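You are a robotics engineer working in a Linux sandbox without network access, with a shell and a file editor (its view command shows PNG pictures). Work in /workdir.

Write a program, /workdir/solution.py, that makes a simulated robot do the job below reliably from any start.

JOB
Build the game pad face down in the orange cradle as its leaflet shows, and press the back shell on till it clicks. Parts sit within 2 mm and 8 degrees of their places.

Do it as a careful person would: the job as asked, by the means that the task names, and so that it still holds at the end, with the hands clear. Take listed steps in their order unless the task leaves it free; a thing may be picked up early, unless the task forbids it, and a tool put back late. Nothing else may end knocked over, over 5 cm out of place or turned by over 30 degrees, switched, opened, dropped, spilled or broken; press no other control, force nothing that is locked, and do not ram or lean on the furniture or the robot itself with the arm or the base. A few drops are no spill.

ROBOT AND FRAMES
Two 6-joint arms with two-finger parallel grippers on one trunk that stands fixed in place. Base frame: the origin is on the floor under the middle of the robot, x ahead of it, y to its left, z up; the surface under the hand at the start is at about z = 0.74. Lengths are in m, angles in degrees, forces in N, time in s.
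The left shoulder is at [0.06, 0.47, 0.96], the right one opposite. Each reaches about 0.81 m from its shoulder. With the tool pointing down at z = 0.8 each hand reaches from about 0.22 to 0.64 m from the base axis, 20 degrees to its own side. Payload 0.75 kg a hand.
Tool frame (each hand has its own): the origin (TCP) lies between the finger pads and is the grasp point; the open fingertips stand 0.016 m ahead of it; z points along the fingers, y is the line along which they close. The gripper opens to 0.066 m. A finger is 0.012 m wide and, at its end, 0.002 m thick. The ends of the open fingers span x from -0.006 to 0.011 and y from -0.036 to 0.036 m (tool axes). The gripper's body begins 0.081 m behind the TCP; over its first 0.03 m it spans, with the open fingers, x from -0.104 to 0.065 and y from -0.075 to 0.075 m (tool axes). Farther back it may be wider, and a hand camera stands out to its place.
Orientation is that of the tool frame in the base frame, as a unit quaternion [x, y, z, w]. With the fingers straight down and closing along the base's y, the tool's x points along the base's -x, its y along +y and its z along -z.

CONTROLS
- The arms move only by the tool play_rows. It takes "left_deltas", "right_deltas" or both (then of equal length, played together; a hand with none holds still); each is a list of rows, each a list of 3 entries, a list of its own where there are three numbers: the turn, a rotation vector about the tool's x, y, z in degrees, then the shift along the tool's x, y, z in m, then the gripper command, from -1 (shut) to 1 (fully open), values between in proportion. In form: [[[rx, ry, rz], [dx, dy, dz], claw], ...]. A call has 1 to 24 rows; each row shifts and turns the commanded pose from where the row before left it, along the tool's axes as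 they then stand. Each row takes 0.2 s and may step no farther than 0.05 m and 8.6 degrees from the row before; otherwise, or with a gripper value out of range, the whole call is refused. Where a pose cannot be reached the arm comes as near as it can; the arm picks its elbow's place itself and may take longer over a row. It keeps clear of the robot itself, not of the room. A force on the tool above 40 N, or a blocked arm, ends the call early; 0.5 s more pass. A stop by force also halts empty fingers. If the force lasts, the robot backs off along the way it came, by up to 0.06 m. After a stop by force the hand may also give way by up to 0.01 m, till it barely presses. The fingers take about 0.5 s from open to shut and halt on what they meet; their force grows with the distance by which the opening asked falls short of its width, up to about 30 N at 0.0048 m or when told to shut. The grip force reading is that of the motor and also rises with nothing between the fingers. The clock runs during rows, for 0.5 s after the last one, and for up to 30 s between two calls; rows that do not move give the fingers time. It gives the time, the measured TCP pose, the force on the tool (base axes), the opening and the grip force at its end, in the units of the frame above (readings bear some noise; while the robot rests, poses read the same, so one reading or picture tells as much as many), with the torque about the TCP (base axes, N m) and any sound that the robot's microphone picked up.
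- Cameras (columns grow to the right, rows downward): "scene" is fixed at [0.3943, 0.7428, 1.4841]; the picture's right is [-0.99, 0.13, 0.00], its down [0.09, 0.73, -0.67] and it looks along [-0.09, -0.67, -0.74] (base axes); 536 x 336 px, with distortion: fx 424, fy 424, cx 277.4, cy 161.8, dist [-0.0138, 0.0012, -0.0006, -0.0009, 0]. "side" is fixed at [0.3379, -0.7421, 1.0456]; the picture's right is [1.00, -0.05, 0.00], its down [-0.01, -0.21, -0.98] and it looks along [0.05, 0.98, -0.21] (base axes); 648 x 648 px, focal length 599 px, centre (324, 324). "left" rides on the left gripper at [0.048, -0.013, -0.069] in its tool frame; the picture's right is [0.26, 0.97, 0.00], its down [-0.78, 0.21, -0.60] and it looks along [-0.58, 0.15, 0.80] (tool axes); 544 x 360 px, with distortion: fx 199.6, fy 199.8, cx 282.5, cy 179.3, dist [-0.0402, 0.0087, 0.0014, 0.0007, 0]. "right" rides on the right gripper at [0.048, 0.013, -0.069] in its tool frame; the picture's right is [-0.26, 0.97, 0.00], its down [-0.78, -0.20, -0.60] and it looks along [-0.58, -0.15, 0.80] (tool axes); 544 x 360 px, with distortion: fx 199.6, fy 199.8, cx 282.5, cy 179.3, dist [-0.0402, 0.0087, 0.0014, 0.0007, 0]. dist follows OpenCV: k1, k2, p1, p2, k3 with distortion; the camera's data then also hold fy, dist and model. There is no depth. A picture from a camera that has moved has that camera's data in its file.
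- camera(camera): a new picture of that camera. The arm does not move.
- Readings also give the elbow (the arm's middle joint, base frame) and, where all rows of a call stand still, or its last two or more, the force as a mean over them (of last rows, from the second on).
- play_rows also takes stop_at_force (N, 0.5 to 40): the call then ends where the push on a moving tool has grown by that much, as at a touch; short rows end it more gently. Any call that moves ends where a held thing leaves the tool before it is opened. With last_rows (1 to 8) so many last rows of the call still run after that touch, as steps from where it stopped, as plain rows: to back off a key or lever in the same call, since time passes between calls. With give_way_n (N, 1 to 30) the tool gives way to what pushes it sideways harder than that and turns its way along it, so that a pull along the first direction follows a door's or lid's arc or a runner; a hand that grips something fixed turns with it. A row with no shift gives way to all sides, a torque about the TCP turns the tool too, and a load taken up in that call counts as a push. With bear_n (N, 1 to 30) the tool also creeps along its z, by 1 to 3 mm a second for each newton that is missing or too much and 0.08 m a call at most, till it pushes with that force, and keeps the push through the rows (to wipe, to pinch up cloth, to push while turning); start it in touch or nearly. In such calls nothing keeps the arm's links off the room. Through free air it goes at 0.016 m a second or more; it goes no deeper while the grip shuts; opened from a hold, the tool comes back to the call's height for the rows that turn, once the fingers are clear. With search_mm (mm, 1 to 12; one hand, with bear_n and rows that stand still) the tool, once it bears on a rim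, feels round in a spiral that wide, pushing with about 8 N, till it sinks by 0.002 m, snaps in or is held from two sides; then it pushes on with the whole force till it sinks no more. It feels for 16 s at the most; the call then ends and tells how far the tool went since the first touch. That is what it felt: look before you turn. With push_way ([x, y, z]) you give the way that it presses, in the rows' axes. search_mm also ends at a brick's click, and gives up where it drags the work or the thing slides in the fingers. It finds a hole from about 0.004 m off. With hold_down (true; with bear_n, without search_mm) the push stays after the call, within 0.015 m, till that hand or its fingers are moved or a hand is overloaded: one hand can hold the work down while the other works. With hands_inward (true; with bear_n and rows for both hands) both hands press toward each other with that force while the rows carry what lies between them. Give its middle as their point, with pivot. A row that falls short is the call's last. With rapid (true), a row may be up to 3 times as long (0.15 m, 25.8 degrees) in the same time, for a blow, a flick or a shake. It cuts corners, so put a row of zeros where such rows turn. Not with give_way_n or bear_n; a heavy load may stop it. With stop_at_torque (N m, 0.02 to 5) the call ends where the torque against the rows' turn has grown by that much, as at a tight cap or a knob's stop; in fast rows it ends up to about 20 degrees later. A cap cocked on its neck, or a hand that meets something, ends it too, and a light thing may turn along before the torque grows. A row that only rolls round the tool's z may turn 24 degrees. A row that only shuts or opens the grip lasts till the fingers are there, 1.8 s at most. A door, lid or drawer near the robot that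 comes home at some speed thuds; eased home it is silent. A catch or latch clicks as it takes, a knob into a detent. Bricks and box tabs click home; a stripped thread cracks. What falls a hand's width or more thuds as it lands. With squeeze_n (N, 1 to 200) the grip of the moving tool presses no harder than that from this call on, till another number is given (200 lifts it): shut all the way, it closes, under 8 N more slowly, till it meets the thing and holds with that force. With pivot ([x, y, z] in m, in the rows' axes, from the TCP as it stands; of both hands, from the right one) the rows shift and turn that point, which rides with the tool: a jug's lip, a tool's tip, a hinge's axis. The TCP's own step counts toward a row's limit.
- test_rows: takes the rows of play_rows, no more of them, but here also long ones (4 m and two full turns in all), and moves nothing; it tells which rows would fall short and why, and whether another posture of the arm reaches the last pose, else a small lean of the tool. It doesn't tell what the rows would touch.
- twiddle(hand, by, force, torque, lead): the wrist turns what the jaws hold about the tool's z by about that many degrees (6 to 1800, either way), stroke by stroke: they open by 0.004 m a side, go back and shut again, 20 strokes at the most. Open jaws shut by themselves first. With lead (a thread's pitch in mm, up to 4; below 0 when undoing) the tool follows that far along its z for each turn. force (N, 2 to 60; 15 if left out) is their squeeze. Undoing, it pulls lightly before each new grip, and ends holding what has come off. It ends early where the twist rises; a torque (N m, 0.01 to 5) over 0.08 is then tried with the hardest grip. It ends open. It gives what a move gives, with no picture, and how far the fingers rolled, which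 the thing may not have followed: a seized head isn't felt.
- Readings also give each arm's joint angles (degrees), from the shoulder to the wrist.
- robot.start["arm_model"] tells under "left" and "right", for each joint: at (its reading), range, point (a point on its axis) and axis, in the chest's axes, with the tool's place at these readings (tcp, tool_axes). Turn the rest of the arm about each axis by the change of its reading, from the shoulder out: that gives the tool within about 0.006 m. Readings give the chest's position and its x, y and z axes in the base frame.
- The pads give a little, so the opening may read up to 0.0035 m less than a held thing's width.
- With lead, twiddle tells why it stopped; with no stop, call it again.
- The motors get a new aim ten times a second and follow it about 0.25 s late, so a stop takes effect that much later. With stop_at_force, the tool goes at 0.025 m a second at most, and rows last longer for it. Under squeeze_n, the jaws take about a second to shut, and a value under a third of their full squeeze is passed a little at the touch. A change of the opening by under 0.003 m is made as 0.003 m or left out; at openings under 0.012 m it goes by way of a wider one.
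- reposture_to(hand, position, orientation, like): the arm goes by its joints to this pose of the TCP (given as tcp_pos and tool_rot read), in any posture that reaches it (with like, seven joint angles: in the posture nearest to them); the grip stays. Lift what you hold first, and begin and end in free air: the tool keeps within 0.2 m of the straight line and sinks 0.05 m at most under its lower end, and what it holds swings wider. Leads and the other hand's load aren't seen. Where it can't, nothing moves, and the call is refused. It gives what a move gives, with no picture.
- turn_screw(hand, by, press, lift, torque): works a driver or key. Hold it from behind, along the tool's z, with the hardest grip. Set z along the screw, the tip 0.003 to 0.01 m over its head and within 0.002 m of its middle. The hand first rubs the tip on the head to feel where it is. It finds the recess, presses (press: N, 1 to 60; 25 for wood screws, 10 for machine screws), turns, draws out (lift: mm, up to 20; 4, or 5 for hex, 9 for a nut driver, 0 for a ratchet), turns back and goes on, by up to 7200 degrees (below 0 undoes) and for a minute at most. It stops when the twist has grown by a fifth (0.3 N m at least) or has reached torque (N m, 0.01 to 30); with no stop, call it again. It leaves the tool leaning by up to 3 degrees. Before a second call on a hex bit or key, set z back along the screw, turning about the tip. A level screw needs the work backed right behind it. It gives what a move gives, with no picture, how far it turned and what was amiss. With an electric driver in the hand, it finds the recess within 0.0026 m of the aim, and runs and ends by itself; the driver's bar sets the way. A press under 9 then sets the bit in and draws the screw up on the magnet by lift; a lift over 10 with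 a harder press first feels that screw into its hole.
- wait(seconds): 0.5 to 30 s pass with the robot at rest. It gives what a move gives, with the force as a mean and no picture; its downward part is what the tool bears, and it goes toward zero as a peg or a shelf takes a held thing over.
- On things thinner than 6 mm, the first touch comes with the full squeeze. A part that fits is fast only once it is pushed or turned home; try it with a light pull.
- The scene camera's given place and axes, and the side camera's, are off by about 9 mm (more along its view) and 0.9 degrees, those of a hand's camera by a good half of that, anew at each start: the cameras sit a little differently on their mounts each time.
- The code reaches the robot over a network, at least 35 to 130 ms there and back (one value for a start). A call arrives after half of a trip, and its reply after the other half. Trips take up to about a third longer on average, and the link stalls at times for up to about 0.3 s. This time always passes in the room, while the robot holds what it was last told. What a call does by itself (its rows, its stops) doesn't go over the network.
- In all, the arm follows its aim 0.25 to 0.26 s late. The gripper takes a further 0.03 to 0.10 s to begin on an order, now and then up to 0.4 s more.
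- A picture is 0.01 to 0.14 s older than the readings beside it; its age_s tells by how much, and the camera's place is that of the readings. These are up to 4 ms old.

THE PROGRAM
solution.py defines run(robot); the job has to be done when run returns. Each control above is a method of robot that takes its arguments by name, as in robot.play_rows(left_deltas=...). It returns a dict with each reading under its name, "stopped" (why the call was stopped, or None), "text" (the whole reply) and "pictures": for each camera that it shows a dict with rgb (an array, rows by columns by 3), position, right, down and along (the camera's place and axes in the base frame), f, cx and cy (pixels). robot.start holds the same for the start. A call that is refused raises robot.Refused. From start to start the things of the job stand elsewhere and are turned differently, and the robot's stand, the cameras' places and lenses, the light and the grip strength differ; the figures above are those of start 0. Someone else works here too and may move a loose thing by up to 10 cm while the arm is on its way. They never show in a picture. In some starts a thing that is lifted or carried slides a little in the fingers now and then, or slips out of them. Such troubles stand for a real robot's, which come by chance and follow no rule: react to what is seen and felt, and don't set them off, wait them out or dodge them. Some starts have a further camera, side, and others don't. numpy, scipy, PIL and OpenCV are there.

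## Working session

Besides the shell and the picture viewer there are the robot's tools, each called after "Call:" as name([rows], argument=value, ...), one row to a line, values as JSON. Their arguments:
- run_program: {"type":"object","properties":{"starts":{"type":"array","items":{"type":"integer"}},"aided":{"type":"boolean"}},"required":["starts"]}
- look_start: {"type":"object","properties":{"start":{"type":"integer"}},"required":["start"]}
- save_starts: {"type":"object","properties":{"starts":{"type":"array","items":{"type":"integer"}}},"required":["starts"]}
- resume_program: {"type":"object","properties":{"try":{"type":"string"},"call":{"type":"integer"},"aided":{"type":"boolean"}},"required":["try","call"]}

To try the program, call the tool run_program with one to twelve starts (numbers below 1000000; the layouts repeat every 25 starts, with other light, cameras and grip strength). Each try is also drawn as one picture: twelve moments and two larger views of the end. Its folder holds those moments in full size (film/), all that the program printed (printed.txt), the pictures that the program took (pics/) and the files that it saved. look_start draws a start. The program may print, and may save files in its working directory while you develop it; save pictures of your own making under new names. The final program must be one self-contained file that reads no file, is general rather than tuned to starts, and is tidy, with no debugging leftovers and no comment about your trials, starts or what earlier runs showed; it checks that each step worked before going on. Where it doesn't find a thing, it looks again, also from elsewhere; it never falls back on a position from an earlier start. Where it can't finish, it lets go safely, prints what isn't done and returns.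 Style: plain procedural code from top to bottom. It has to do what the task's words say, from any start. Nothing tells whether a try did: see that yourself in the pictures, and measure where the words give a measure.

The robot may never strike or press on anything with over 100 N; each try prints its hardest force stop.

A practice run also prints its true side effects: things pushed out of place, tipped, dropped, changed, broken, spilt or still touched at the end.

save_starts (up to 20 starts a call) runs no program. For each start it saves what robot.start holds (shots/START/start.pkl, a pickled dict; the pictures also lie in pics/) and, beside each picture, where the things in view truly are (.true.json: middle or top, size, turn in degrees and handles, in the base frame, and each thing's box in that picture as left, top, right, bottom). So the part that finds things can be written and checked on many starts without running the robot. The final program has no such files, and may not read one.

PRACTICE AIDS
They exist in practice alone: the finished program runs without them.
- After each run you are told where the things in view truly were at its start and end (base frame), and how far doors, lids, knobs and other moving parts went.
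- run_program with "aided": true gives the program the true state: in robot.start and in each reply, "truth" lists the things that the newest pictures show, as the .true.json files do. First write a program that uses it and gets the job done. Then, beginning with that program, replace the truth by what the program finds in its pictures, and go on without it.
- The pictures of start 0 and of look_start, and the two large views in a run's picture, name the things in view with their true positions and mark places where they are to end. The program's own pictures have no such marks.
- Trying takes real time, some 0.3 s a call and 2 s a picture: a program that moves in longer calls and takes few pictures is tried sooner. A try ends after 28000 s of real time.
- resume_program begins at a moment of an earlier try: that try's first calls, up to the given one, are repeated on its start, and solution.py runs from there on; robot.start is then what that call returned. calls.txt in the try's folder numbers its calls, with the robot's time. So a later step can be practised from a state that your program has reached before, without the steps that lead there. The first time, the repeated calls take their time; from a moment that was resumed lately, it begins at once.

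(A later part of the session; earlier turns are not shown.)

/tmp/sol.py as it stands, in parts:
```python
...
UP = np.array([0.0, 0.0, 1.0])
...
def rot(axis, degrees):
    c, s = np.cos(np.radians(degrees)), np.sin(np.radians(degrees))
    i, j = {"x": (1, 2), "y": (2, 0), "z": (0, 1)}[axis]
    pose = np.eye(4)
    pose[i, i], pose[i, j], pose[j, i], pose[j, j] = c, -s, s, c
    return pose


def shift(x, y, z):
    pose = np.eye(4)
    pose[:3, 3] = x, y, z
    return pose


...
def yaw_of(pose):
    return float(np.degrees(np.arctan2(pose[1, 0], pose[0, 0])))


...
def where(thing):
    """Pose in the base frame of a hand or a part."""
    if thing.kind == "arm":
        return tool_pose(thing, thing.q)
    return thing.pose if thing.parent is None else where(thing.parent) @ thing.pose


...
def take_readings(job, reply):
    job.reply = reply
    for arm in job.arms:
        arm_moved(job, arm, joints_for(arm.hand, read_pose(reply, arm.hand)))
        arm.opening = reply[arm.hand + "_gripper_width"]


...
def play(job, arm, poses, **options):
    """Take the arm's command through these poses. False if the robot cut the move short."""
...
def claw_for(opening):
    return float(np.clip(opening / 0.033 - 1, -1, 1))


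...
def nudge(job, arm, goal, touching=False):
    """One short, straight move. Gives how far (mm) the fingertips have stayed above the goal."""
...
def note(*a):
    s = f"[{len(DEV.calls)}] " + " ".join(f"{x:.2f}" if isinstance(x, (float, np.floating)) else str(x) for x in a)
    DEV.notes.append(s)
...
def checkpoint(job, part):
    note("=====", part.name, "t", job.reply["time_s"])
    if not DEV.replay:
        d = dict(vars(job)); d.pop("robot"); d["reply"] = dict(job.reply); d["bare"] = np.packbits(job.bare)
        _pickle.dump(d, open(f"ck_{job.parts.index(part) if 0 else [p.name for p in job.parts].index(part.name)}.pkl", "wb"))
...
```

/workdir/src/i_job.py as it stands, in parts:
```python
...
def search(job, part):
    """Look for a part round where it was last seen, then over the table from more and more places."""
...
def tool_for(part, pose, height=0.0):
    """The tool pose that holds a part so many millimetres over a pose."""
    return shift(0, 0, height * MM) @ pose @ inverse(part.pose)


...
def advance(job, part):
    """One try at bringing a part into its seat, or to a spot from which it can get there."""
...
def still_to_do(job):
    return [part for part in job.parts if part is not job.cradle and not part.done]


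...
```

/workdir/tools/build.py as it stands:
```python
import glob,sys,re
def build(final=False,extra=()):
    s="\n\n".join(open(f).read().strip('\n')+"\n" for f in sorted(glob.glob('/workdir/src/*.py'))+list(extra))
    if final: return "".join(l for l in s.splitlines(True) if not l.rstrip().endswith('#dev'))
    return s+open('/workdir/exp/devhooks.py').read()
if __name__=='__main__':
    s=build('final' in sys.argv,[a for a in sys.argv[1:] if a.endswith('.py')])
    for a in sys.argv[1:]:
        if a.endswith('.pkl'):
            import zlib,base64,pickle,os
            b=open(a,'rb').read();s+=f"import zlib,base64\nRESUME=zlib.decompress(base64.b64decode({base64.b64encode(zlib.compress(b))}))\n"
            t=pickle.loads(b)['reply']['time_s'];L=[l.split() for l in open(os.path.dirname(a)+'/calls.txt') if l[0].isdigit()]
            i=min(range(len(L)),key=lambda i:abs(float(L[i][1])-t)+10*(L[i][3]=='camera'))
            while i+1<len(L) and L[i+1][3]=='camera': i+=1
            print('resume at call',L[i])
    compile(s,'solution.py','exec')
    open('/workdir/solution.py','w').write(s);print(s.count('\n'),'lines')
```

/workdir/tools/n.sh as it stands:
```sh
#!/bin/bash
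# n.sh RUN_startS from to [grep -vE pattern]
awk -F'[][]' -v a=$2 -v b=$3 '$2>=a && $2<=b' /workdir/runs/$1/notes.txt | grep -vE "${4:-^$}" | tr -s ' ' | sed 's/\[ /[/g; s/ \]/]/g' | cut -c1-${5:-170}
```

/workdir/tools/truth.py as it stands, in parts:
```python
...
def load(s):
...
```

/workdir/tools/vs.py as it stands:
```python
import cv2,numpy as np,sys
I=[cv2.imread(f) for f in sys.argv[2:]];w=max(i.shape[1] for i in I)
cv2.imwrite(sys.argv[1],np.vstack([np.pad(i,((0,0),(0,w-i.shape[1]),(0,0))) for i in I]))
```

Call:
resume_program(try="024_start207", call=237, aided=true)

```text
start 207: the program ran to its end; ended at 696 s after 253 calls; force stops 0; side effects: none; picture: runs/025_start207/film.png
truly, at the start (base frame, m): front shell middle [0.351, 0.158, 0.752], turned 19.0 degrees; direction key middle [0.485, -0.361, 0.747], turned -176.0 degrees; pad button middle [0.209, -0.279, 0.747], turned 161.0 degrees; pad button middle [0.566, -0.163, 0.747], turned -123.0 degrees; pad button middle [0.311, -0.389, 0.747], turned -110.0 degrees; pad button middle [0.583, -0.205, 0.747], turned 19.0 degrees; menu key middle [0.463, 0.038, 0.747], turned 32.0 degrees; menu key middle [0.56, -0.11, 0.747], turned -171.0 degrees; direction contact pad middle [0.357, -0.013, 0.742], turned -128.0 degrees; button contact pad middle [0.359, -0.116, 0.742], turned -96.0 degrees; menu contact pad middle [0.261, -0.094, 0.748], turned -93.0 degrees; pad circuit board middle [0.258, -0.282, 0.753], turned -91.0 degrees; back shell middle [0.346, -0.256, 0.748], turned 94.0 degrees; pink cloth middle [0.466, 0.283, 0.759], its own corners [[0.438, 0.244, 0.741], [0.393, 0.315, 0.76], [0.396, 0.257, 0.757], [0.597, 0.219, 0.757]], 23% lying open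; clock oscillator middle [0.415, -0.475, 0.751], turned -90.0 degrees; program chip middle [0.47, -0.475, 0.749], turned -90.0 degrees
truly, at the end (base frame, m): front shell middle [0.463, -0.165, 0.763], turned -90.0 degrees; direction key middle [0.463, -0.211, 0.755], turned -90.0 degrees; pad button middle [0.472, -0.11, 0.755], turned 99.0 degrees; pad button middle [0.473, -0.13, 0.755], turned 24.0 degrees; pad button middle [0.452, -0.111, 0.755], turned -66.0 degrees; pad button middle [0.452, -0.13, 0.755], turned 24.0 degrees; menu key middle [0.451, -0.175, 0.755], turned -90.0 degrees; menu key middle [0.451, -0.156, 0.755], turned 90.0 degrees; direction contact pad middle [0.463, -0.21, 0.765], turned -90.0 degrees; button contact pad middle [0.463, -0.12, 0.765], turned 90.0 degrees; menu contact pad middle [0.458, -0.166, 0.765], turned -90.0 degrees; pad circuit board middle [0.463, -0.165, 0.772], turned -90.0 degrees; back shell middle [0.463, -0.165, 0.774], turned 90.0 degrees; contact cleaner can middle [0.283, 0.515, 0.792], turned -90.0 degrees; grease pot middle [0.283, 0.577, 0.765], turned -90.0 degrees; clock oscillator middle [0.415, -0.475, 0.751], turned -90.0 degrees
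The game pad is built and its back shell has clicked home.
```

```bash
cd /workdir && export OMP_NUM_THREADS=1 OPENBLAS_NUM_THREADS=1; grep -E "REVIEW|RESULT|plan teal|closed|MOVED|FAILED|put down" runs/025_start207/notes.txt | tr -s ' '| cut -c1-170; cat > exp/drops2.py <<'E'
_feed_in = feed_in
_D = SimpleNamespace(dropped=set(), rng=None)
def feed_in(job, arm, part, seat):
    if _D.rng is None: _D.rng = np.random.default_rng(int(job.robot.start["pictures"]["left"]["rgb"].sum()))
    if part.kind == "key" and part.name not in _D.dropped:
        _D.dropped.add(part.name)
        if _D.rng.random() < 0.6:
            target = shift(seat[0, 3] + _D.rng.uniform(-.02, .02), _D.rng.uniform(-.018, .018), seat[2, 3]) @ rot("z", yaw_of(seat))
            nudge(job, arm, tool_for(part, where(job.shell) @ seat, part.gate + 22))
            nudge(job, arm, tool_for(part, where(job.shell) @ target, part.gate + 28))
            take_readings(job, job.robot.play_rows(**{arm.hand + "_deltas": [[[0, 0, 0], [0, 0, 0], claw_for(arm.opening + 0.008)]]}))
            note("FORCED DROP", part.name, where(part)[:3, 3] * 1e3)
            play(job, arm, [arm.command])
            raise Dropped
    return _feed_in(job, arm, part, seat)
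def assemble(job):
    while still_to_do(job):
        part = still_to_do(job)[0]
        if part.kind == "pad": return
        if not part.tries: checkpoint(job, part)
        part.tries += 1
        if part.tries > 10 or not search(job, part):
            note("GAVE UP", part.name); print("gave up", part.name)
            return
        advance(job, part)
E
python tools/build.py exp/drops2.py; cp -r src exp/src026
```

```text
[13] closed 13.80 of 15.00 force 32.90 [-5.6, -2.2, 0.9]
[33] RESULT purple button True [-0.11 0.26 0.14 0.06 0.04 -0.14] TRUE [453, -130, 755] y30 t0
[35] REVIEW True ['teal button']
[37] RESULT teal button False [ 0.2 -0.1 -0.19 -0.12 -0.21 3.63] TRUE [476, -147, 761] y106 t180
[39] RESULT teal button unseen TRUE [476, -147, 761] y106 t180
[41] plan teal button right (0, 0, 13.4, 0, 15) lean 0 tilt 1 cost 0.42 spot None q [36. 48. 70. 1. 64. 32.]
[43] plan teal button right ('rescue', np.float64(11.0)) lean 180 tilt 178 cost 27.57 spot (array([ 0.38, -0.08]), 180) q [37. 46. 74. -2. 59. 35.]
[46] plan teal button right ('rescue', np.float64(11.0)) lean 210 tilt 178 cost 20.90 spot (array([ 0.53, -0.29]), 100) q [ 45. 36. 103. -54. 25. -94.]
[49] plan teal button right ('rescue', np.float64(11.0)) lean 210 tilt 178 cost 20.57 spot (array([ 0.53, -0.29]), 100) q [ 46. 37. 100. -51. 29. -91.]
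[55] closed 9.90 of 11.00 force 33.50 [-0.3, -0.4, 4.4]
[60] put down at -0.38 TRUE [529, -274, 748] y36 t96
[63] plan teal button right (0, 0, 13.4, 0, 15) lean 264 tilt 100 cost 15.31 spot (array([ 0.53, -0.28]), 100) q [ 24. 45. 81. -5. 54. -93.]
[65] plan teal button right (0, 0, 13.4, 0, 15) lean 34 tilt 80 cost 4.91 spot None q [ 39. 52. 80. -52. 66. 126.]
[69] plan teal button right (0, 0, 13.4, 0, 15) lean 40 tilt 80 cost 5.09 spot (array([ 0.38, -0.08]), 0) q [ 37. 50. 81. -47. 62. 121.]
[74] closed 13.80 of 15.00 force 32.90 [-2.2, -2.2, 1.3]
[79] put down at 1.22 TRUE [384, -72, 748] y22 t1
[82] plan teal button right (0, 0, 13.4, 0, 15) lean 0 tilt 1 cost 0.24 spot None q [49. 45. 79. 0. 56. 80.]
[84] plan teal button right (0, 0, 13.4, 0, 15) lean 0 tilt 0 cost 0.14 spot None q [49. 45. 78. -0. 57. 77.]
[87] plan teal button right (0, 0, 13.4, 0, 15) lean 0 tilt 0 cost 0.05 spot None q [49. 45. 78. -0. 57. 75.]
[94] closed 13.80 of 15.00 force 33.40 [-1.3, -1.8, 2.5]
[108] RESULT teal button True [ 0.13 0.07 0.23 0.05 -0.03 0.07] TRUE [473, -130, 755] y16 t0
[110] REVIEW True []
[120] closed 33.50 of 36.00 force 8.40 [-0.8, -1.1, 6.8]
[136] RESULT menu contact pad True [ 0.89 -0.09 0. -0.11 0.17 1.12] TRUE [459, -165, 765] y-90 t1
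[138] REVIEW True []
[150] closed 36.00 of 38.00 force 9.30 [-2.0, -2.3, 3.6]
[169] RESULT direction contact pad True [ 0.34 0.14 0.33 -0.1 0.09 0.87] TRUE [463, -210, 765] y-90 t0
[171] REVIEW True []
[181] closed 36.20 of 38.00 force 9.10 [0.0, 0.0, 7.8]
[198] RESULT button contact pad True [-0.08 0.18 -0.1 -0.2 0.09 0.37] TRUE [464, -119, 765] y90 t0
[201] REVIEW True []
[208] closed 27.00 of 27.80 force 19.30 [0.2, -0.5, 4.8]
[225] RESULT circuit board True [ 0.67 -0.28 -0.03 -0.16 0.07 0.13] TRUE [463, -164, 772] y-90 t0
[231] closed 57.00 of 58.00 force 22.60 [-0.8, 1.2, 3.3]
[245] RESULT back shell True [ 0.35 -0.05 0.09 -0.08 0.22 0.81] TRUE [464, -165, 775] y90 t0
2005 lines
```

Call:
run_program(starts=[201,205,206,207,210,212,213,215], aided=true)

```text
start 201: the program ran to its end; ended at 960 s after 535 calls; force stops 0; side effects: none; picture: runs/026_start201/film.png
truly, at the start (base frame, m): front shell middle [0.358, 0.082, 0.752], turned -96.0 degrees; direction key middle [0.479, 0.237, 0.747], turned -80.0 degrees; pad button middle [0.227, -0.08, 0.747], turned 67.0 degrees; pad button middle [0.455, 0.12, 0.747], turned -156.0 degrees; pad button middle [0.354, -0.24, 0.747], turned 46.0 degrees; pad button middle [0.513, -0.125, 0.747], turned -52.0 degrees; menu key middle [0.323, 0.219, 0.747], turned 103.0 degrees; menu key middle [0.557, 0.007, 0.747], turned 53.0 degrees; direction contact pad middle [0.263, 0.099, 0.75], turned -70.0 degrees; button contact pad middle [0.279, 0.027, 0.75], turned -87.0 degrees; menu contact pad middle [0.247, -0.031, 0.742], turned -111.0 degrees; pad circuit board middle [0.265, -0.186, 0.753], turned -73.0 degrees; back shell middle [0.358, -0.112, 0.748], turned 88.0 degrees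; pink cloth middle [0.466, 0.383, 0.759], its own corners [[0.438, 0.344, 0.741], [0.393, 0.415, 0.76], [0.396, 0.357, 0.757], [0.597, 0.319, 0.757]], 23% lying open; clock oscillator middle [0.415, -0.375, 0.751], turned -90.0 degrees; program chip middle [0.47, -0.375, 0.749], turned -90.0 degrees
truly, at the end (base frame, m): front shell middle [0.463, -0.065, 0.763], turned -90.0 degrees; direction key middle [0.463, -0.11, 0.755], turned 90.0 degrees; pad button middle [0.473, -0.01, 0.755], turned -40.0 degrees; pad button middle [0.151, 0.057, 0.053], turned -172.0 degrees; pad button middle [0.354, -0.24, 0.747], turned 46.0 degrees; pad button middle [0.513, -0.125, 0.747], turned -52.0 degrees; menu key middle [0.452, -0.075, 0.755], turned 90.0 degrees; menu key middle [0.451, -0.056, 0.755], turned 90.0 degrees; direction contact pad middle [0.263, 0.099, 0.75], turned -70.0 degrees; button contact pad middle [0.279, 0.027, 0.75], turned -87.0 degrees; menu contact pad middle [0.247, -0.031, 0.742], turned -111.0 degrees; pad circuit board middle [0.265, -0.186, 0.753], turned -73.0 degrees; back shell middle [0.358, -0.112, 0.748], turned 88.0 degrees; relay middle [0.415, -0.44, 0.758], turned -90.0 degrees; memory module middle [0.36, -0.535, 0.757], turned -90.0 degrees; clock oscillator middle [0.415, -0.375, 0.751], turned -90.0 degrees
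gave up teal button
The game pad is not finished. Not fitted: teal button, white button, purple button, menu contact pad, direction contact pad, button contact pad, circuit board, back shell

start 205: the program ran to its end; ended at 346 s after 176 calls; force stops 1, the hardest at 56 N; side effects: none; picture: runs/026_start205/film.png
truly, at the start (base frame, m): front shell middle [0.408, 0.095, 0.752], turned -88.0 degrees; direction key middle [0.511, 0.219, 0.747], turned 161.0 degrees; pad button middle [0.478, 0.159, 0.747], turned 6.0 degrees; pad button middle [0.347, -0.184, 0.747], turned -23.0 degrees; pad button middle [0.588, -0.01, 0.747], turned 59.0 degrees; pad button middle [0.62, -0.046, 0.747], turned 71.0 degrees; menu key middle [0.346, 0.267, 0.747], turned 76.0 degrees; menu key middle [0.481, 0.277, 0.747], turned 54.0 degrees; direction contact pad middle [0.324, 0.215, 0.749], turned -88.0 degrees; button contact pad middle [0.414, 0.223, 0.742], turned -84.0 degrees; menu contact pad middle [0.321, 0.12, 0.75], turned -64.0 degrees; pad circuit board middle [0.321, -0.061, 0.753], turned -97.0 degrees; back shell middle [0.428, -0.117, 0.748], turned -87.0 degrees; pink cloth middle [0.516, 0.483, 0.759], its own corners [[0.488, 0.444, 0.741], [0.443, 0.515, 0.76], [0.446, 0.457, 0.757], [0.647, 0.419, 0.757]], 23% lying open; clock oscillator middle [0.465, -0.275, 0.751], turned -90.0 degrees
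truly, at the end (base frame, m): front shell middle [0.547, 0.042, 0.769], turned -96.0 degrees; direction key middle [0.511, 0.219, 0.747], turned 161.0 degrees; pad button middle [0.478, 0.159, 0.747], turned 6.0 degrees; pad button middle [0.347, -0.184, 0.747], turned -23.0 degrees; pad button middle [0.588, -0.01, 0.747], turned 59.0 degrees; pad button middle [0.62, -0.046, 0.747], turned 71.0 degrees; menu key middle [0.528, 0.021, 0.768], turned 99.0 degrees; menu key middle [0.481, 0.277, 0.747], turned 54.0 degrees; direction contact pad middle [0.324, 0.215, 0.749], turned -88.0 degrees; button contact pad middle [0.414, 0.223, 0.742], turned -84.0 degrees; menu contact pad middle [0.321, 0.12, 0.75], turned -64.0 degrees; pad circuit board middle [0.321, -0.061, 0.753], turned -97.0 degrees; back shell middle [0.428, -0.117, 0.748], turned -87.0 degrees; memory module middle [0.41, -0.435, 0.757], turned -90.0 degrees; memory module middle [0.465, -0.435, 0.757], turned -90.0 degrees; relay middle [0.465, -0.34, 0.758], turned -90.0 degrees
gave up first menu key
The game pad is not finished. Not fitted: first menu key, second menu key, direction key, orange button, teal button, white button, purple button, menu contact pad, direction contact pad, button contact pad, circuit board, back shell

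start 206: the program ran to its end; ended at 1058 s after 464 calls; force stops 0; side effects: none; picture: runs/026_start206/film.png
truly, at the start (base frame, m): front shell middle [0.535, 0.232, 0.752], turned 21.0 degrees; direction key middle [0.468, 0.078, 0.747], turned -91.0 degrees; pad button middle [0.383, -0.275, 0.747], turned 61.0 degrees; pad button middle [0.54, -0.142, 0.747], turned 48.0 degrees; pad button middle [0.578, -0.097, 0.747], turned 46.0 degrees; pad button middle [0.225, -0.093, 0.747], turned 88.0 degrees; menu key middle [0.224, 0.028, 0.747], turned -74.0 degrees; menu key middle [0.537, -0.003, 0.747], turned -136.0 degrees; direction contact pad middle [0.369, 0.004, 0.742], turned -74.0 degrees; button contact pad middle [0.297, 0.027, 0.748], turned -95.0 degrees; menu contact pad middle [0.254, -0.037, 0.747], turned -100.0 degrees; pad circuit board middle [0.274, -0.167, 0.753], turned -89.0 degrees; back shell middle [0.362, -0.127, 0.748], turned -76.0 degrees; clock oscillator middle [0.415, -0.375, 0.751], turned -90.0 degrees; program chip middle [0.47, -0.375, 0.749], turned -90.0 degrees; relay middle [0.415, -0.44, 0.758], turned -90.0 degrees
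truly, at the end (base frame, m): front shell middle [0.463, -0.065, 0.763], turned -90.0 degrees; direction key middle [0.463, -0.11, 0.755], turned 90.0 degrees; pad button middle [0.473, -0.01, 0.755], turned -169.0 degrees; pad button middle [0.472, -0.03, 0.755], turned 45.0 degrees; pad button middle [0.307, -0.029, 0.747], turned -135.0 degrees; pad button middle [0.225, -0.093, 0.747], turned 88.0 degrees; menu key middle [0.451, -0.056, 0.755], turned -90.0 degrees; menu key middle [0.452, -0.075, 0.755], turned -90.0 degrees; direction contact pad middle [0.369, 0.004, 0.742], turned -74.0 degrees; button contact pad middle [0.297, 0.027, 0.748], turned -95.0 degrees; menu contact pad middle [0.254, -0.037, 0.747], turned -100.0 degrees; pad circuit board middle [0.274, -0.167, 0.753], turned -89.0 degrees; back shell middle [0.362, -0.127, 0.748], turned -76.0 degrees; relay middle [0.415, -0.44, 0.758], turned -90.0 degrees; clock oscillator middle [0.415, -0.375, 0.751], turned -90.0 degrees; memory module middle [0.36, -0.535, 0.757], turned -90.0 degrees
gave up white button
The game pad is not finished. Not fitted: white button, purple button, menu contact pad, direction contact pad, button contact pad, circuit board, back shell

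start 207: the program ran to its end; ended at 468 s after 265 calls; force stops 0; side effects: none; picture: runs/026_start207/film.png
truly, at the start (base frame, m): front shell middle [0.351, 0.158, 0.752], turned 19.0 degrees; direction key middle [0.485, -0.361, 0.747], turned -176.0 degrees; pad button middle [0.209, -0.279, 0.747], turned 161.0 degrees; pad button middle [0.566, -0.163, 0.747], turned -123.0 degrees; pad button middle [0.311, -0.389, 0.747], turned -110.0 degrees; pad button middle [0.583, -0.205, 0.747], turned 19.0 degrees; menu key middle [0.463, 0.038, 0.747], turned 32.0 degrees; menu key middle [0.56, -0.11, 0.747], turned -171.0 degrees; direction contact pad middle [0.357, -0.013, 0.742], turned -128.0 degrees; button contact pad middle [0.359, -0.116, 0.742], turned -96.0 degrees; menu contact pad middle [0.261, -0.094, 0.748], turned -93.0 degrees; pad circuit board middle [0.258, -0.282, 0.753], turned -91.0 degrees; back shell middle [0.346, -0.256, 0.748], turned 94.0 degrees; pink cloth middle [0.466, 0.283, 0.759], its own corners [[0.438, 0.244, 0.741], [0.393, 0.315, 0.76], [0.396, 0.257, 0.757], [0.597, 0.219, 0.757]], 23% lying open; clock oscillator middle [0.415, -0.475, 0.751], turned -90.0 degrees; program chip middle [0.47, -0.475, 0.749], turned -90.0 degrees
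truly, at the end (base frame, m): front shell middle [0.463, -0.165, 0.763], turned -90.0 degrees; direction key middle [0.485, -0.361, 0.747], turned -176.0 degrees; pad button middle [0.209, -0.279, 0.747], turned 161.0 degrees; pad button middle [0.566, -0.163, 0.747], turned -123.0 degrees; pad button middle [0.311, -0.389, 0.747], turned -110.0 degrees; pad button middle [0.583, -0.205, 0.747], turned 19.0 degrees; menu key middle [0.461, -0.185, 0.762], turned -47.0 degrees; menu key middle [0.452, -0.155, 0.755], turned 90.0 degrees; direction contact pad middle [0.357, -0.013, 0.742], turned -128.0 degrees; button contact pad middle [0.359, -0.116, 0.742], turned -96.0 degrees; menu contact pad middle [0.261, -0.094, 0.748], turned -93.0 degrees; pad circuit board middle [0.258, -0.282, 0.753], turned -91.0 degrees; back shell middle [0.346, -0.256, 0.748], turned 94.0 degrees; contact cleaner can middle [0.283, 0.515, 0.792], turned -90.0 degrees; grease pot middle [0.283, 0.577, 0.765], turned -90.0 degrees; clock oscillator middle [0.415, -0.475, 0.751], turned -90.0 degrees
gave up second menu key
The game pad is not finished. Not fitted: second menu key, direction key, orange button, teal button, white button, purple button, menu contact pad, direction contact pad, button contact pad, circuit board, back shell

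start 210: the program ran to its end; ended at 939 s after 569 calls; force stops 0; side effects: none; picture: runs/026_start210/film.png
truly, at the start (base frame, m): front shell middle [0.365, 0.121, 0.752], turned -84.0 degrees; direction key middle [0.503, 0.241, 0.747], turned 47.0 degrees; pad button middle [0.547, -0.167, 0.747], turned 11.0 degrees; pad button middle [0.473, 0.186, 0.747], turned 175.0 degrees; pad button middle [0.538, -0.095, 0.747], turned -76.0 degrees; pad button middle [0.499, -0.12, 0.747], turned -124.0 degrees; menu key middle [0.56, 0.156, 0.747], turned -169.0 degrees; menu key middle [0.403, 0.353, 0.747], turned 153.0 degrees; direction contact pad middle [0.335, 0.258, 0.742], turned -112.0 degrees; button contact pad middle [0.286, 0.165, 0.742], turned -85.0 degrees; menu contact pad middle [0.255, 0.057, 0.747], turned -93.0 degrees; pad circuit board middle [0.248, -0.063, 0.751], turned -88.0 degrees; back shell middle [0.358, -0.09, 0.748], turned 84.0 degrees; pink cloth middle [0.466, 0.483, 0.759], its own corners [[0.438, 0.445, 0.741], [0.393, 0.515, 0.76], [0.396, 0.458, 0.757], [0.597, 0.42, 0.757]], 23% lying open; clock oscillator middle [0.415, -0.275, 0.751], turned -90.0 degrees; program chip middle [0.47, -0.275, 0.749], turned -90.0 degrees
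truly, at the end (base frame, m): front shell middle [0.463, 0.036, 0.763], turned -90.0 degrees; direction key middle [0.462, -0.01, 0.755], turned -90.0 degrees; pad button middle [0.473, 0.09, 0.755], turned 50.0 degrees; pad button middle [0.473, 0.071, 0.755], turned -163.0 degrees; pad button middle [0.453, 0.09, 0.755], turned -9.0 degrees; pad button middle [0.453, 0.07, 0.755], turned -63.0 degrees; menu key middle [0.451, 0.045, 0.755], turned -90.0 degrees; menu key middle [0.451, 0.026, 0.755], turned 90.0 degrees; direction contact pad middle [0.335, 0.258, 0.742], turned -112.0 degrees; button contact pad middle [0.286, 0.165, 0.742], turned -85.0 degrees; menu contact pad middle [0.255, 0.057, 0.747], turned -93.0 degrees; pad circuit board middle [0.248, -0.063, 0.751], turned -88.0 degrees; back shell middle [0.358, -0.09, 0.748], turned 84.0 degrees; memory module middle [0.36, -0.435, 0.757], turned -90.0 degrees; memory module middle [0.415, -0.435, 0.757], turned -90.0 degrees; relay middle [0.415, -0.34, 0.758], turned -90.0 degrees
The game pad is not finished. Not fitted: menu contact pad, direction contact pad, button contact pad, circuit board, back shell

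start 212: the program ran to its end; ended at 746 s after 395 calls; force stops 0; side effects: none; picture: runs/026_start212/film.png
truly, at the start (base frame, m): front shell middle [0.461, 0.302, 0.752], turned 92.0 degrees; direction key middle [0.541, -0.029, 0.747], turned -41.0 degrees; pad button middle [0.506, -0.112, 0.747], turned 167.0 degrees; pad button middle [0.354, 0.097, 0.747], turned 46.0 degrees; pad button middle [0.377, 0.048, 0.747], turned 2.0 degrees; pad button middle [0.274, -0.178, 0.747], turned 129.0 degrees; menu key middle [0.533, 0.126, 0.747], turned -149.0 degrees; menu key middle [0.441, -0.159, 0.747], turned -54.0 degrees; direction contact pad middle [0.383, 0.254, 0.742], turned -92.0 degrees; button contact pad middle [0.365, 0.176, 0.742], turned -54.0 degrees; menu contact pad middle [0.232, 0.035, 0.742], turned -91.0 degrees; pad circuit board middle [0.298, -0.056, 0.751], turned -92.0 degrees; back shell middle [0.37, -0.068, 0.748], turned -88.0 degrees; clock oscillator middle [0.415, -0.275, 0.751], turned -90.0 degrees; program chip middle [0.47, -0.275, 0.749], turned -90.0 degrees; relay middle [0.415, -0.34, 0.758], turned -90.0 degrees
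truly, at the end (base frame, m): front shell middle [0.463, 0.035, 0.763], turned -90.0 degrees; direction key middle [0.465, -0.005, 0.767], turned -117.0 degrees; pad button middle [0.506, -0.112, 0.747], turned 167.0 degrees; pad button middle [0.354, 0.097, 0.747], turned 46.0 degrees; pad button middle [0.377, 0.048, 0.747], turned 2.0 degrees; pad button middle [0.274, -0.178, 0.747], turned 129.0 degrees; menu key middle [0.453, 0.025, 0.755], turned -90.0 degrees; menu key middle [0.4, 0.071, 0.747], turned 90.0 degrees; direction contact pad middle [0.383, 0.254, 0.742], turned -92.0 degrees; button contact pad middle [0.365, 0.176, 0.742], turned -54.0 degrees; menu contact pad middle [0.232, 0.035, 0.742], turned -91.0 degrees; pad circuit board middle [0.298, -0.056, 0.751], turned -92.0 degrees; back shell middle [0.37, -0.068, 0.748], turned -88.0 degrees; memory module middle [0.36, -0.435, 0.757], turned -90.0 degrees; memory module middle [0.415, -0.435, 0.757], turned -90.0 degrees; relay middle [0.415, -0.34, 0.758], turned -90.0 degrees
gave up first menu key
The game pad is not finished. Not fitted: first menu key, second menu key, direction key, orange button, teal button, white button, purple button, menu contact pad, direction contact pad, button contact pad, circuit board, back shell

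start 213: the program ran to its end; ended at 485 s after 220 calls; force stops 0; side effects: none; picture: runs/026_start213/film.png
truly, at the start (base frame, m): front shell middle [0.355, 0.13, 0.752], turned -79.0 degrees; direction key middle [0.358, 0.373, 0.747], turned -156.0 degrees; pad button middle [0.551, -0.134, 0.747], turned 45.0 degrees; pad button middle [0.54, 0.06, 0.747], turned -138.0 degrees; pad button middle [0.485, 0.223, 0.747], turned -123.0 degrees; pad button middle [0.483, -0.112, 0.747], turned 178.0 degrees; menu key middle [0.426, 0.156, 0.747], turned 35.0 degrees; menu key middle [0.48, 0.278, 0.747], turned 13.0 degrees; direction contact pad middle [0.358, 0.314, 0.742], turned -87.0 degrees; button contact pad middle [0.249, 0.161, 0.742], turned -90.0 degrees; menu contact pad middle [0.272, 0.038, 0.748], turned -80.0 degrees; pad circuit board middle [0.267, -0.093, 0.753], turned -85.0 degrees; back shell middle [0.374, -0.083, 0.748], turned -85.0 degrees; pink cloth middle [0.466, 0.483, 0.759], its own corners [[0.438, 0.444, 0.741], [0.393, 0.515, 0.76], [0.396, 0.457, 0.757], [0.597, 0.419, 0.757]], 23% lying open; clock oscillator middle [0.415, -0.275, 0.751], turned -90.0 degrees; program chip middle [0.47, -0.275, 0.749], turned -90.0 degrees
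truly, at the end (base frame, m): front shell middle [0.463, 0.035, 0.763], turned -90.0 degrees; direction key middle [0.358, 0.373, 0.747], turned -156.0 degrees; pad button middle [0.551, -0.134, 0.747], turned 45.0 degrees; pad button middle [0.54, 0.06, 0.747], turned -138.0 degrees; pad button middle [0.485, 0.223, 0.747], turned -123.0 degrees; pad button middle [0.483, -0.112, 0.747], turned 178.0 degrees; menu key middle [0.477, 0.048, 0.761], turned -52.0 degrees; menu key middle [0.48, 0.278, 0.747], turned 13.0 degrees; direction contact pad middle [0.358, 0.314, 0.742], turned -87.0 degrees; button contact pad middle [0.249, 0.161, 0.742], turned -90.0 degrees; menu contact pad middle [0.272, 0.038, 0.748], turned -80.0 degrees; pad circuit board middle [0.267, -0.093, 0.753], turned -85.0 degrees; back shell middle [0.374, -0.083, 0.748], turned -85.0 degrees; memory module middle [0.36, -0.435, 0.757], turned -90.0 degrees; memory module middle [0.415, -0.435, 0.757], turned -90.0 degrees; relay middle [0.415, -0.34, 0.758], turned -90.0 degrees
gave up first menu key
The game pad is not finished. Not fitted: first menu key, second menu key, direction key, orange button, teal button, white button, purple button, menu contact pad, direction contact pad, button contact pad, circuit board, back shell

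start 215: the program ran to its end; ended at 834 s after 390 calls; force stops 1, the hardest at 40 N; side effects: none; picture: runs/026_start215/film.png
truly, at the start (base frame, m): front shell middle [0.391, 0.276, 0.752], turned 160.0 degrees; direction key middle [0.638, 0.055, 0.747], turned 26.0 degrees; pad button middle [0.662, -0.095, 0.747], turned -105.0 degrees; pad button middle [0.625, -0.123, 0.747], turned -149.0 degrees; pad button middle [0.657, -0.18, 0.747], turned 29.0 degrees; pad button middle [0.436, -0.212, 0.747], turned -136.0 degrees; menu key middle [0.491, 0.149, 0.747], turned -105.0 degrees; menu key middle [0.468, 0.187, 0.747], turned -153.0 degrees; direction contact pad middle [0.425, 0.133, 0.742], turned -67.0 degrees; button contact pad middle [0.411, 0.059, 0.742], turned -69.0 degrees; menu contact pad middle [0.321, 0.01, 0.75], turned -126.0 degrees; pad circuit board middle [0.313, -0.117, 0.753], turned -86.0 degrees; back shell middle [0.405, -0.069, 0.748], turned -94.0 degrees; pink cloth middle [0.516, 0.433, 0.759], its own corners [[0.488, 0.394, 0.741], [0.443, 0.465, 0.76], [0.446, 0.407, 0.757], [0.647, 0.369, 0.757]], 23% lying open
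truly, at the end (base frame, m): front shell middle [0.512, -0.015, 0.766], turned -88.0 degrees; direction key middle [0.513, -0.06, 0.758], turned -88.0 degrees; pad button middle [0.52, 0.04, 0.757], turned 131.0 degrees; pad button middle [0.502, 0.057, 0.765], turned 103.0 degrees; pad button middle [0.657, -0.18, 0.747], turned 29.0 degrees; pad button middle [0.436, -0.212, 0.747], turned -136.0 degrees; menu key middle [0.5, -0.006, 0.76], turned -88.0 degrees; menu key middle [0.501, -0.025, 0.759], turned -88.0 degrees; direction contact pad middle [0.425, 0.133, 0.742], turned -67.0 degrees; button contact pad middle [0.411, 0.059, 0.742], turned -69.0 degrees; menu contact pad middle [0.321, 0.01, 0.75], turned -126.0 degrees; pad circuit board middle [0.313, -0.117, 0.753], turned -86.0 degrees; back shell middle [0.405, -0.069, 0.748], turned -94.0 degrees; memory module middle [0.41, -0.485, 0.757], turned -90.0 degrees; relay middle [0.465, -0.39, 0.758], turned -90.0 degrees; memory module middle [0.465, -0.485, 0.757], turned -90.0 degrees
gave up teal button
The game pad is not finished. Not fitted: teal button, white button, purple button, menu contact pad, direction contact pad, button contact pad, circuit board, back shell
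```

```bash
cd /workdir && export OMP_NUM_THREADS=1 OPENBLAS_NUM_THREADS=1; python tools/dropsum.py 026 | cut -c1-300; cat tools/dropsum.py | head -30
```

```text
start201 59 first menu key  TRUE [457, -46, 764] y18 t72 p73/3 c g OK
start201 140 second menu key  TRUE [452, -56, 755] y90 t0 p177/42 c D p180/20 c D p80/6 c g OK
start201 260 direction key  TRUE [462, -110, 765] y-91 t25 p24/0 c g g g g D p0/0 c g OK
start201 406 teal button  TRUE [473, -10, 755] y-32 t0 p3/1 c TRUE [451, -29, 761] y-29 t0 no shellno p1/0 c g shellOK no p79/7 M p77/6 M p129/16 M p53/1 M p172/19 M p144/17 M p144/18 M p136/18 M GAVE UP534
start205 58 first menu key  TRUE [496, 12, 763] y109 t53 no p46/32 F80 p49/29 F96 p49/26 STOP st109 F109 p51/31 F122 p47/17 F138 p33/5 c F150 p66/48 F161 p64/36 F171 p63/39 M GAVE UP174
start206 74 first menu key  TRUE [455, -47, 767] y90 t0 p14/0 M p14/0 c g OK
start206 132 second menu key  TRUE [467, -63, 761] y-91 t0 p2/0 F150 p4/4 c g OK
start206 304 white button  TRUE [451, 4, 764] y-108 t113 p116/39 F323 p110/44 F370 p112/43 F379 p112/43 M p108/29 M p107/24 c D STILL S419 p80/4 STOP No427 STOP No430 p80/6 STOP No434 STOP No437 p80/8 STOP No443 STOP No446 p80/9 STOP No450 STOP No453 p80/11 STOP No457 
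start207 75 first menu key  TRUE [456, -156, 764] y81 t67 p61/3 c g OK
start207 150 second menu key  TRUE [458, -184, 763] y-67 t104 p103/32 F170 p11/1 F181 p93/33 F196 p96/36 F209 p91/32 F225 p89/31 F237 p96/37 F247 p96/37 F263 GAVE UP264
start210 85 second menu key  TRUE [452, 45, 755] y-90 t0 no p81/22 c F107 p87/38 c F131 p82/10 F142 p81/13 c D p0/0 c g OK
start210 273 orange button  TRUE [471, 94, 765] y-9 t105 p104/18 F291 p18/16 F303 p18/6 M p102/20 c D p80/6 c D p0/0 c g OK
start210 443 white button  TRUE [457, 79, 768] y-4 t0 OK p4/0 c STOP st467 TRUE [454, 82, 768] y-14 t0 OK p4/0 c F493 p5/0 F503 OK p5/0 c g OK
start212 123 direction key  TRUE [445, 7, 773] y-100 t157 no p13/0 F144 p5/0 c F163 OK p2/2 c g g g g D no p3/3 M p24/3 M p20/6 F277 p7/6 M p20/18 F308 p10/11 F339 p1/25 F358 p6/22 F391 GAVE UP394
start213 58 first menu key  TRUE [480, 49, 758] y175 t80 p84/24 F87 p81/38 F105 p82/49 F125 p79/41 F139 p85/48 F151 p83/55 F166 p83/51 F185 p85/51 F197 p83/59 F218 GAVE UP219
start215 86 second menu key  TRUE [528, -18, 761] y170 t0 p1/6 c g OK
start215 165 direction key  TRUE [504, -52, 767] y-90 t0 p1/0 c g OK
start215 265 teal button  TRUE [523, 40, 755] y102 t0 p78/34 F290 p78/33 M p82/36 F304 p82/35 F317 p85/44 M p106/16 M p85/38 STOP st340 F340 p82/39 F358 p82/37 F375 p82/34 F385 STOP st386 GAVE UP386
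import re,glob,sys
for f in sorted(glob.glob(f'/workdir/runs/{sys.argv[1]}_*/notes.txt')):
    L=open(f).read().split('\n');cur=None;out=[]
    for l in L:
        m=re.match(r'\[(\d+)\] (.*)',l)
        if not m: continue
        c,t=m[1],m[2]
        if t.startswith('====='): cur=None
        if t.startswith('FORCED'):
            cur=[f"{c} {t[12:].split('[')[0]}"];out.append(cur)
        elif cur is not None:
            if t.startswith('LOST'): cur.append(t[t.find('TRUE'):] if 'TRUE' in t else '')
            elif t.startswith('plan'):
                s='p'+re.search(r'tilt (\d+)',t)[1]+'/'+str(int(float(re.search(r'cost ([\d.]+)',t)[1])))
                if not cur[-1].startswith('p'): cur.append(s)
                else: cur[-1]=s
            elif t.startswith('MOVED'): cur.append('M')
            elif t.startswith('FAILED'): cur.append('F'+c)
            elif t.startswith('closed'): cur.append('c')
            elif t.startswith('put down'): cur.append('D')
            elif t.startswith('at gate'): cur.append('g')
            elif t.startswith('RESULT'): cur.append(('shell' if 'front shell' in t else '')+('OK' if 'True' in t else 'no'))
            elif t.startswith(('GAVE','WEDGED','STILL','STOP')): cur.append(t[:7]+c)
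    for o in out: print(f.split('/')[3][4:],' '.join(o)[:260])
```

```bash
cd /workdir && export OMP_NUM_THREADS=1 OPENBLAS_NUM_THREADS=1; i=0; for a in "213 first_menu 87" "207 second_menu 170" "205 first_menu 80" "215 teal 290" "206 white 323" "212 direction_key 144"; do set -- $a; n=${2//_/ }; c=$(awk -F'[][]' -v b=$3 '$2<=b' runs/026_start$1/notes.txt | grep -E "(track|recognise) $n" | awk -F'[][]' '{print $2}' | uniq | tail -3 | tr '\n' ' '); set -- $1 $2 $c; python tools/see.py 026_start$1 v/t$i.png 4 330 $3:$2:rm50 $3:$2:m50 $5:$2:rm50 $5:$2:m50; i=$((i+1)); done; python tools/vs.py v/a.png v/t[0-5].png; bash tools/n.sh 026_start213 72 106 "recognise|track (cra|fro)" 200
```

```text
[74] track first menu key s0.95 q0.42 n39 t0.02 d0.13 [2.75 -2.88 4.11 1.56 -0.37 -0.91]
[74] plan first menu key right (0, 0, 12.6, 90, 15) lean 306 tilt 82 cost 23.95 spot (array([0.31, 0.]), 0) q [46. 60. 53. 21. 45. 129.]
[77] track first menu key s1.00 q0.86 n65 t0.02 d0.12 [5.35 0.52 0.15 -1.23 -2.72 -2.3]
[77] plan first menu key right (0, 0, 12.6, 90, 15) lean 34 tilt 84 cost 29.69 spot None q [42. 57. 69. 70. 31. -100.]
[80] track first menu key s1.00 q0.32 n34 t0.02 d0.13 [0.35 -1.89 -0.09 0.49 0.51 -1.15]
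[80] plan first menu key right (0, 0, 12.6, 90, 15) lean 306 tilt 84 cost 25.93 spot (array([0.31, 0.]), 0) q [46. 59. 54. 24. 42. 127.]
[83] track first menu key s1.00 q0.90 n65 t0.02 d0.12 [-1.12 1.05 -2.22 0.95 1.45 1.]
[83] plan first menu key right (0, 0, 12.6, 90, 15) lean 306 tilt 84 cost 24.16 spot (array([0.31, 0.]), 0) q [46. 60. 53. 24. 44. 127.]
[84] nudge [0.32 4.57 -5.37 -0.06 1.47 0.86] miss [-0.49 0.9 0.97]
[85] track first menu key s1.00 q0.85 n76 t0.01 d0.10 [2.95 0.11 -0.13 -0.82 -1.62 -0.72]
[86] nudge [0.29 3.17 -2.54 1.22 -1.32 -1.02] miss [4.8 -0.16 4.25]
[87] nudge [0.3 0.07 0.55 0.08 -0.05 -0.03] miss [4.74 -0.14 4.08]
[87] FAILED PICK
[88] nudge [-0.59 -5.67 6.76 0.58 -0.02 -1.46] miss [-0.67 -1.6 -0.97]
[88] plan first menu key right (0, 0, 12.6, 90, 15) lean 40 tilt 85 cost 22.46 spot (array([0.28, 0.]), 0) q [43. 57. 65. 55. 33. -83.]
[91] plan first menu key left ('rescue', np.float64(13.8)) lean 0 tilt 81 cost 18.03 spot (array([0.36, 0.08]), 100) q [-45. 54. 57. -5. 61. 135.]
[96] track first menu key s0.99 q0.56 n66 t0.02 d0.14 [-1.71 -0.13 0.65 2.16 -7.88 -10.07]
[96] plan first menu key right (0, 0, 12.6, 90, 15) lean -46 tilt 80 cost 37.00 spot (array([0.32, 0.05]), 0) q [44. 61. 53. 34. 47. 112.]
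[101] track first menu key s0.95 q0.75 n93 t0.02 d0.12 [2.35 -0.74 -1.5 -0.68 -1.76 -2.12]
[101] plan first menu key right (0, 0, 12.6, 90, 15) lean -46 tilt 81 cost 38.03 spot (array([0.32, 0.05]), 0) q [43. 60. 54. 36. 46. 111.]
[102] nudge [0.56 3.65 -3.06 1.36 -1.05 0.05] miss [-0.94 0.65 1.74]
[103] track first menu key s1.00 q0.83 n107 t0.02 d0.11 [0.81 -0.72 0.9 0.32 -2.21 -0.64]
[104] nudge [0.59 3.74 -3.69 0.43 -0.71 0.51] miss [3.94 -1.23 2.8]
[105] nudge [0.3 0.22 -0.01 -0.09 0.23 -0.07] miss [4.01 -0.8 2.65]
[105] FAILED PICK
[106] nudge [-0.95 -5.58 6.66 0.6 0.13 -1.88] miss [0.32 -0.09 -0.61]
[106] plan first menu key right (0, 0, 12.6, 90, 15) lean -46 tilt 81 cost 38.54 spot (array([0.32, 0.05]), 0) q [43. 60. 55. 36. 45. 110.]
```

View /workdir/v/a.png

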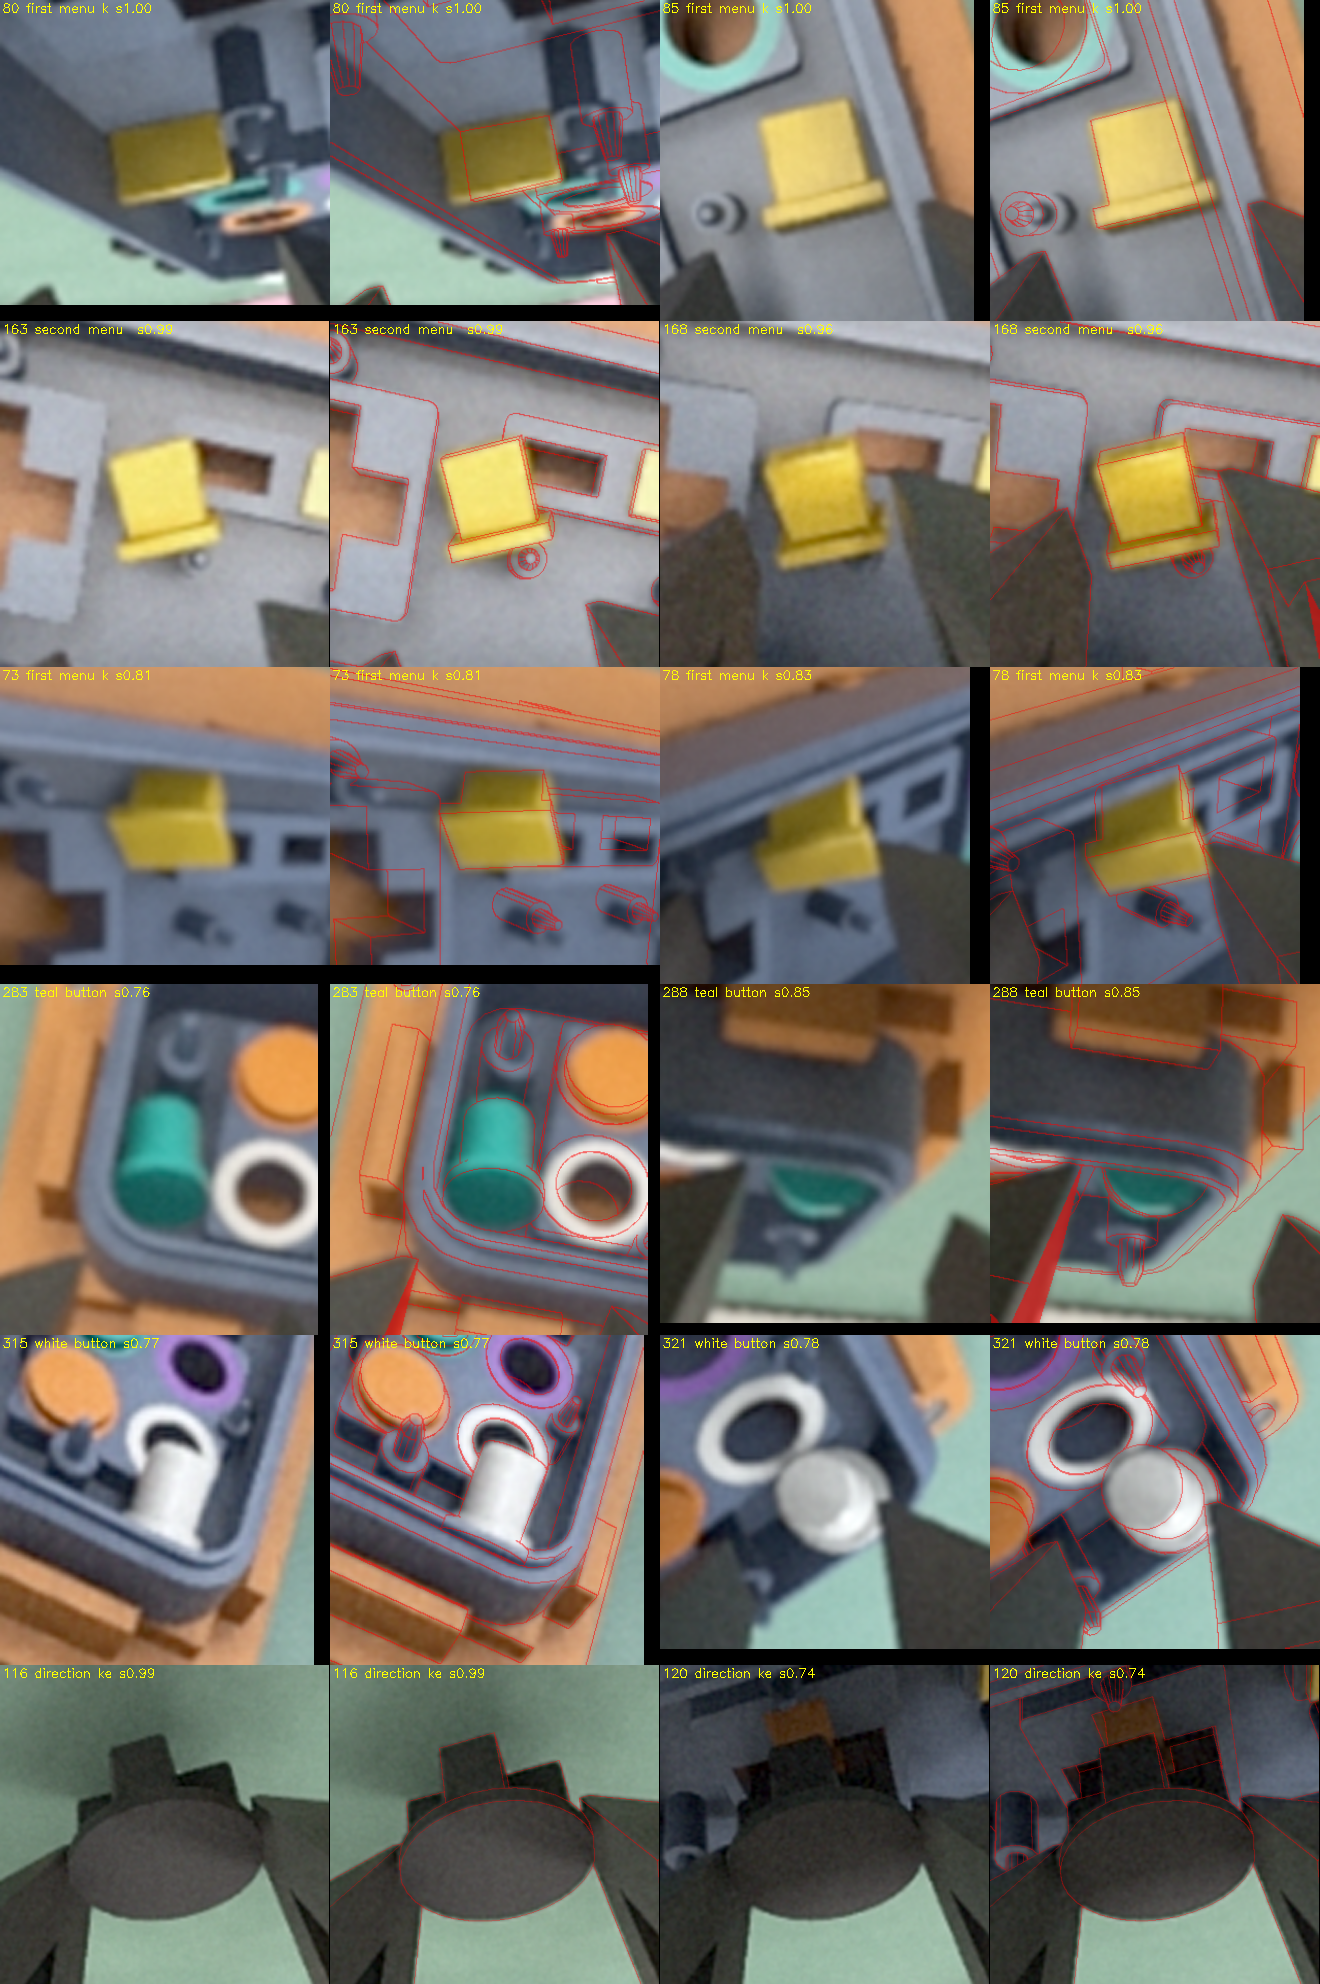

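```bash
cd /workdir && export OMP_NUM_THREADS=1 OPENBLAS_NUM_THREADS=1; bash tools/n.sh 026_start206 420 446 "recognise|track |nudge" 330; grep -h -A1 -B1 "STOP None" runs/024_start215/notes.txt | cut -c1-400; python - <<'E'
import pickle
for d,cs in (('024_start215',(364,)),('026_start206',(427,))):
  L=pickle.load(open(f'/workdir/runs/{d}/log.pkl','rb'))
  for c in cs:
    r=L['calls'][c-1][2];print([l for l in r['text'].split('\n') if 'reach' in l or 'angles' in l])
E
```

```text
[422] plan white button left (0, 0, 13.4, 0, 15) lean 46 tilt 100 cost 7.70 spot (array([0.24, 0.]), 0) q [-81. 56. 74. 66. 61. -121.]
[425] plan white button left (0, 0, 13.4, 0, 15) lean 27 tilt 80 cost 4.10 spot None q [-81. 57. 72. 63. 62. -120.]
[427] STOP None
[430] STOP None
[431] plan white button left (0, 0, 13.4, 0, 15) lean 27 tilt 80 cost 6.84 spot None q [-81. 57. 73. 64. 61. -121.]
[434] STOP None
[437] STOP None
[438] plan white button right (0, 0, 13.4, 0, 15) lean 34 tilt 80 cost 8.27 spot None q [79. 55. 76. -54. 72. 90.]
[443] STOP None
[446] STOP None
[363] FAILED PICK
[364] STOP None
[364]   nudge [ 0.96 -2.73  0.95  0.32  2.06  0.04] miss [  9.22  -1.15 -21.46]
['left_joint angles: [13.3, -21.5, 0.0, 123.3, -2.0, 77.5, 15.0]', 'right_joint angles: [75.9, 53.3, 0.0, 64.9, -25.7, 57.7, 86.3]', "right hand out of reach, approached as far as the arm can: row 1 (row 1: the arm would meet the robot's body; short by 0.011 m and 1.0 degrees)"]
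['left_joint angles: [85.0, 47.0, 0.0, 76.6, -60.2, 70.0, 113.7]', "left hand out of reach, approached as far as the arm can: row 9 (row 9: the arm would meet the robot's body; short by 0.019 m and 1.0 degrees)", 'right_joint angles: [11.3, -20.9, 0.0, 122.2, 3.7, 78.5, 12.1]']
```

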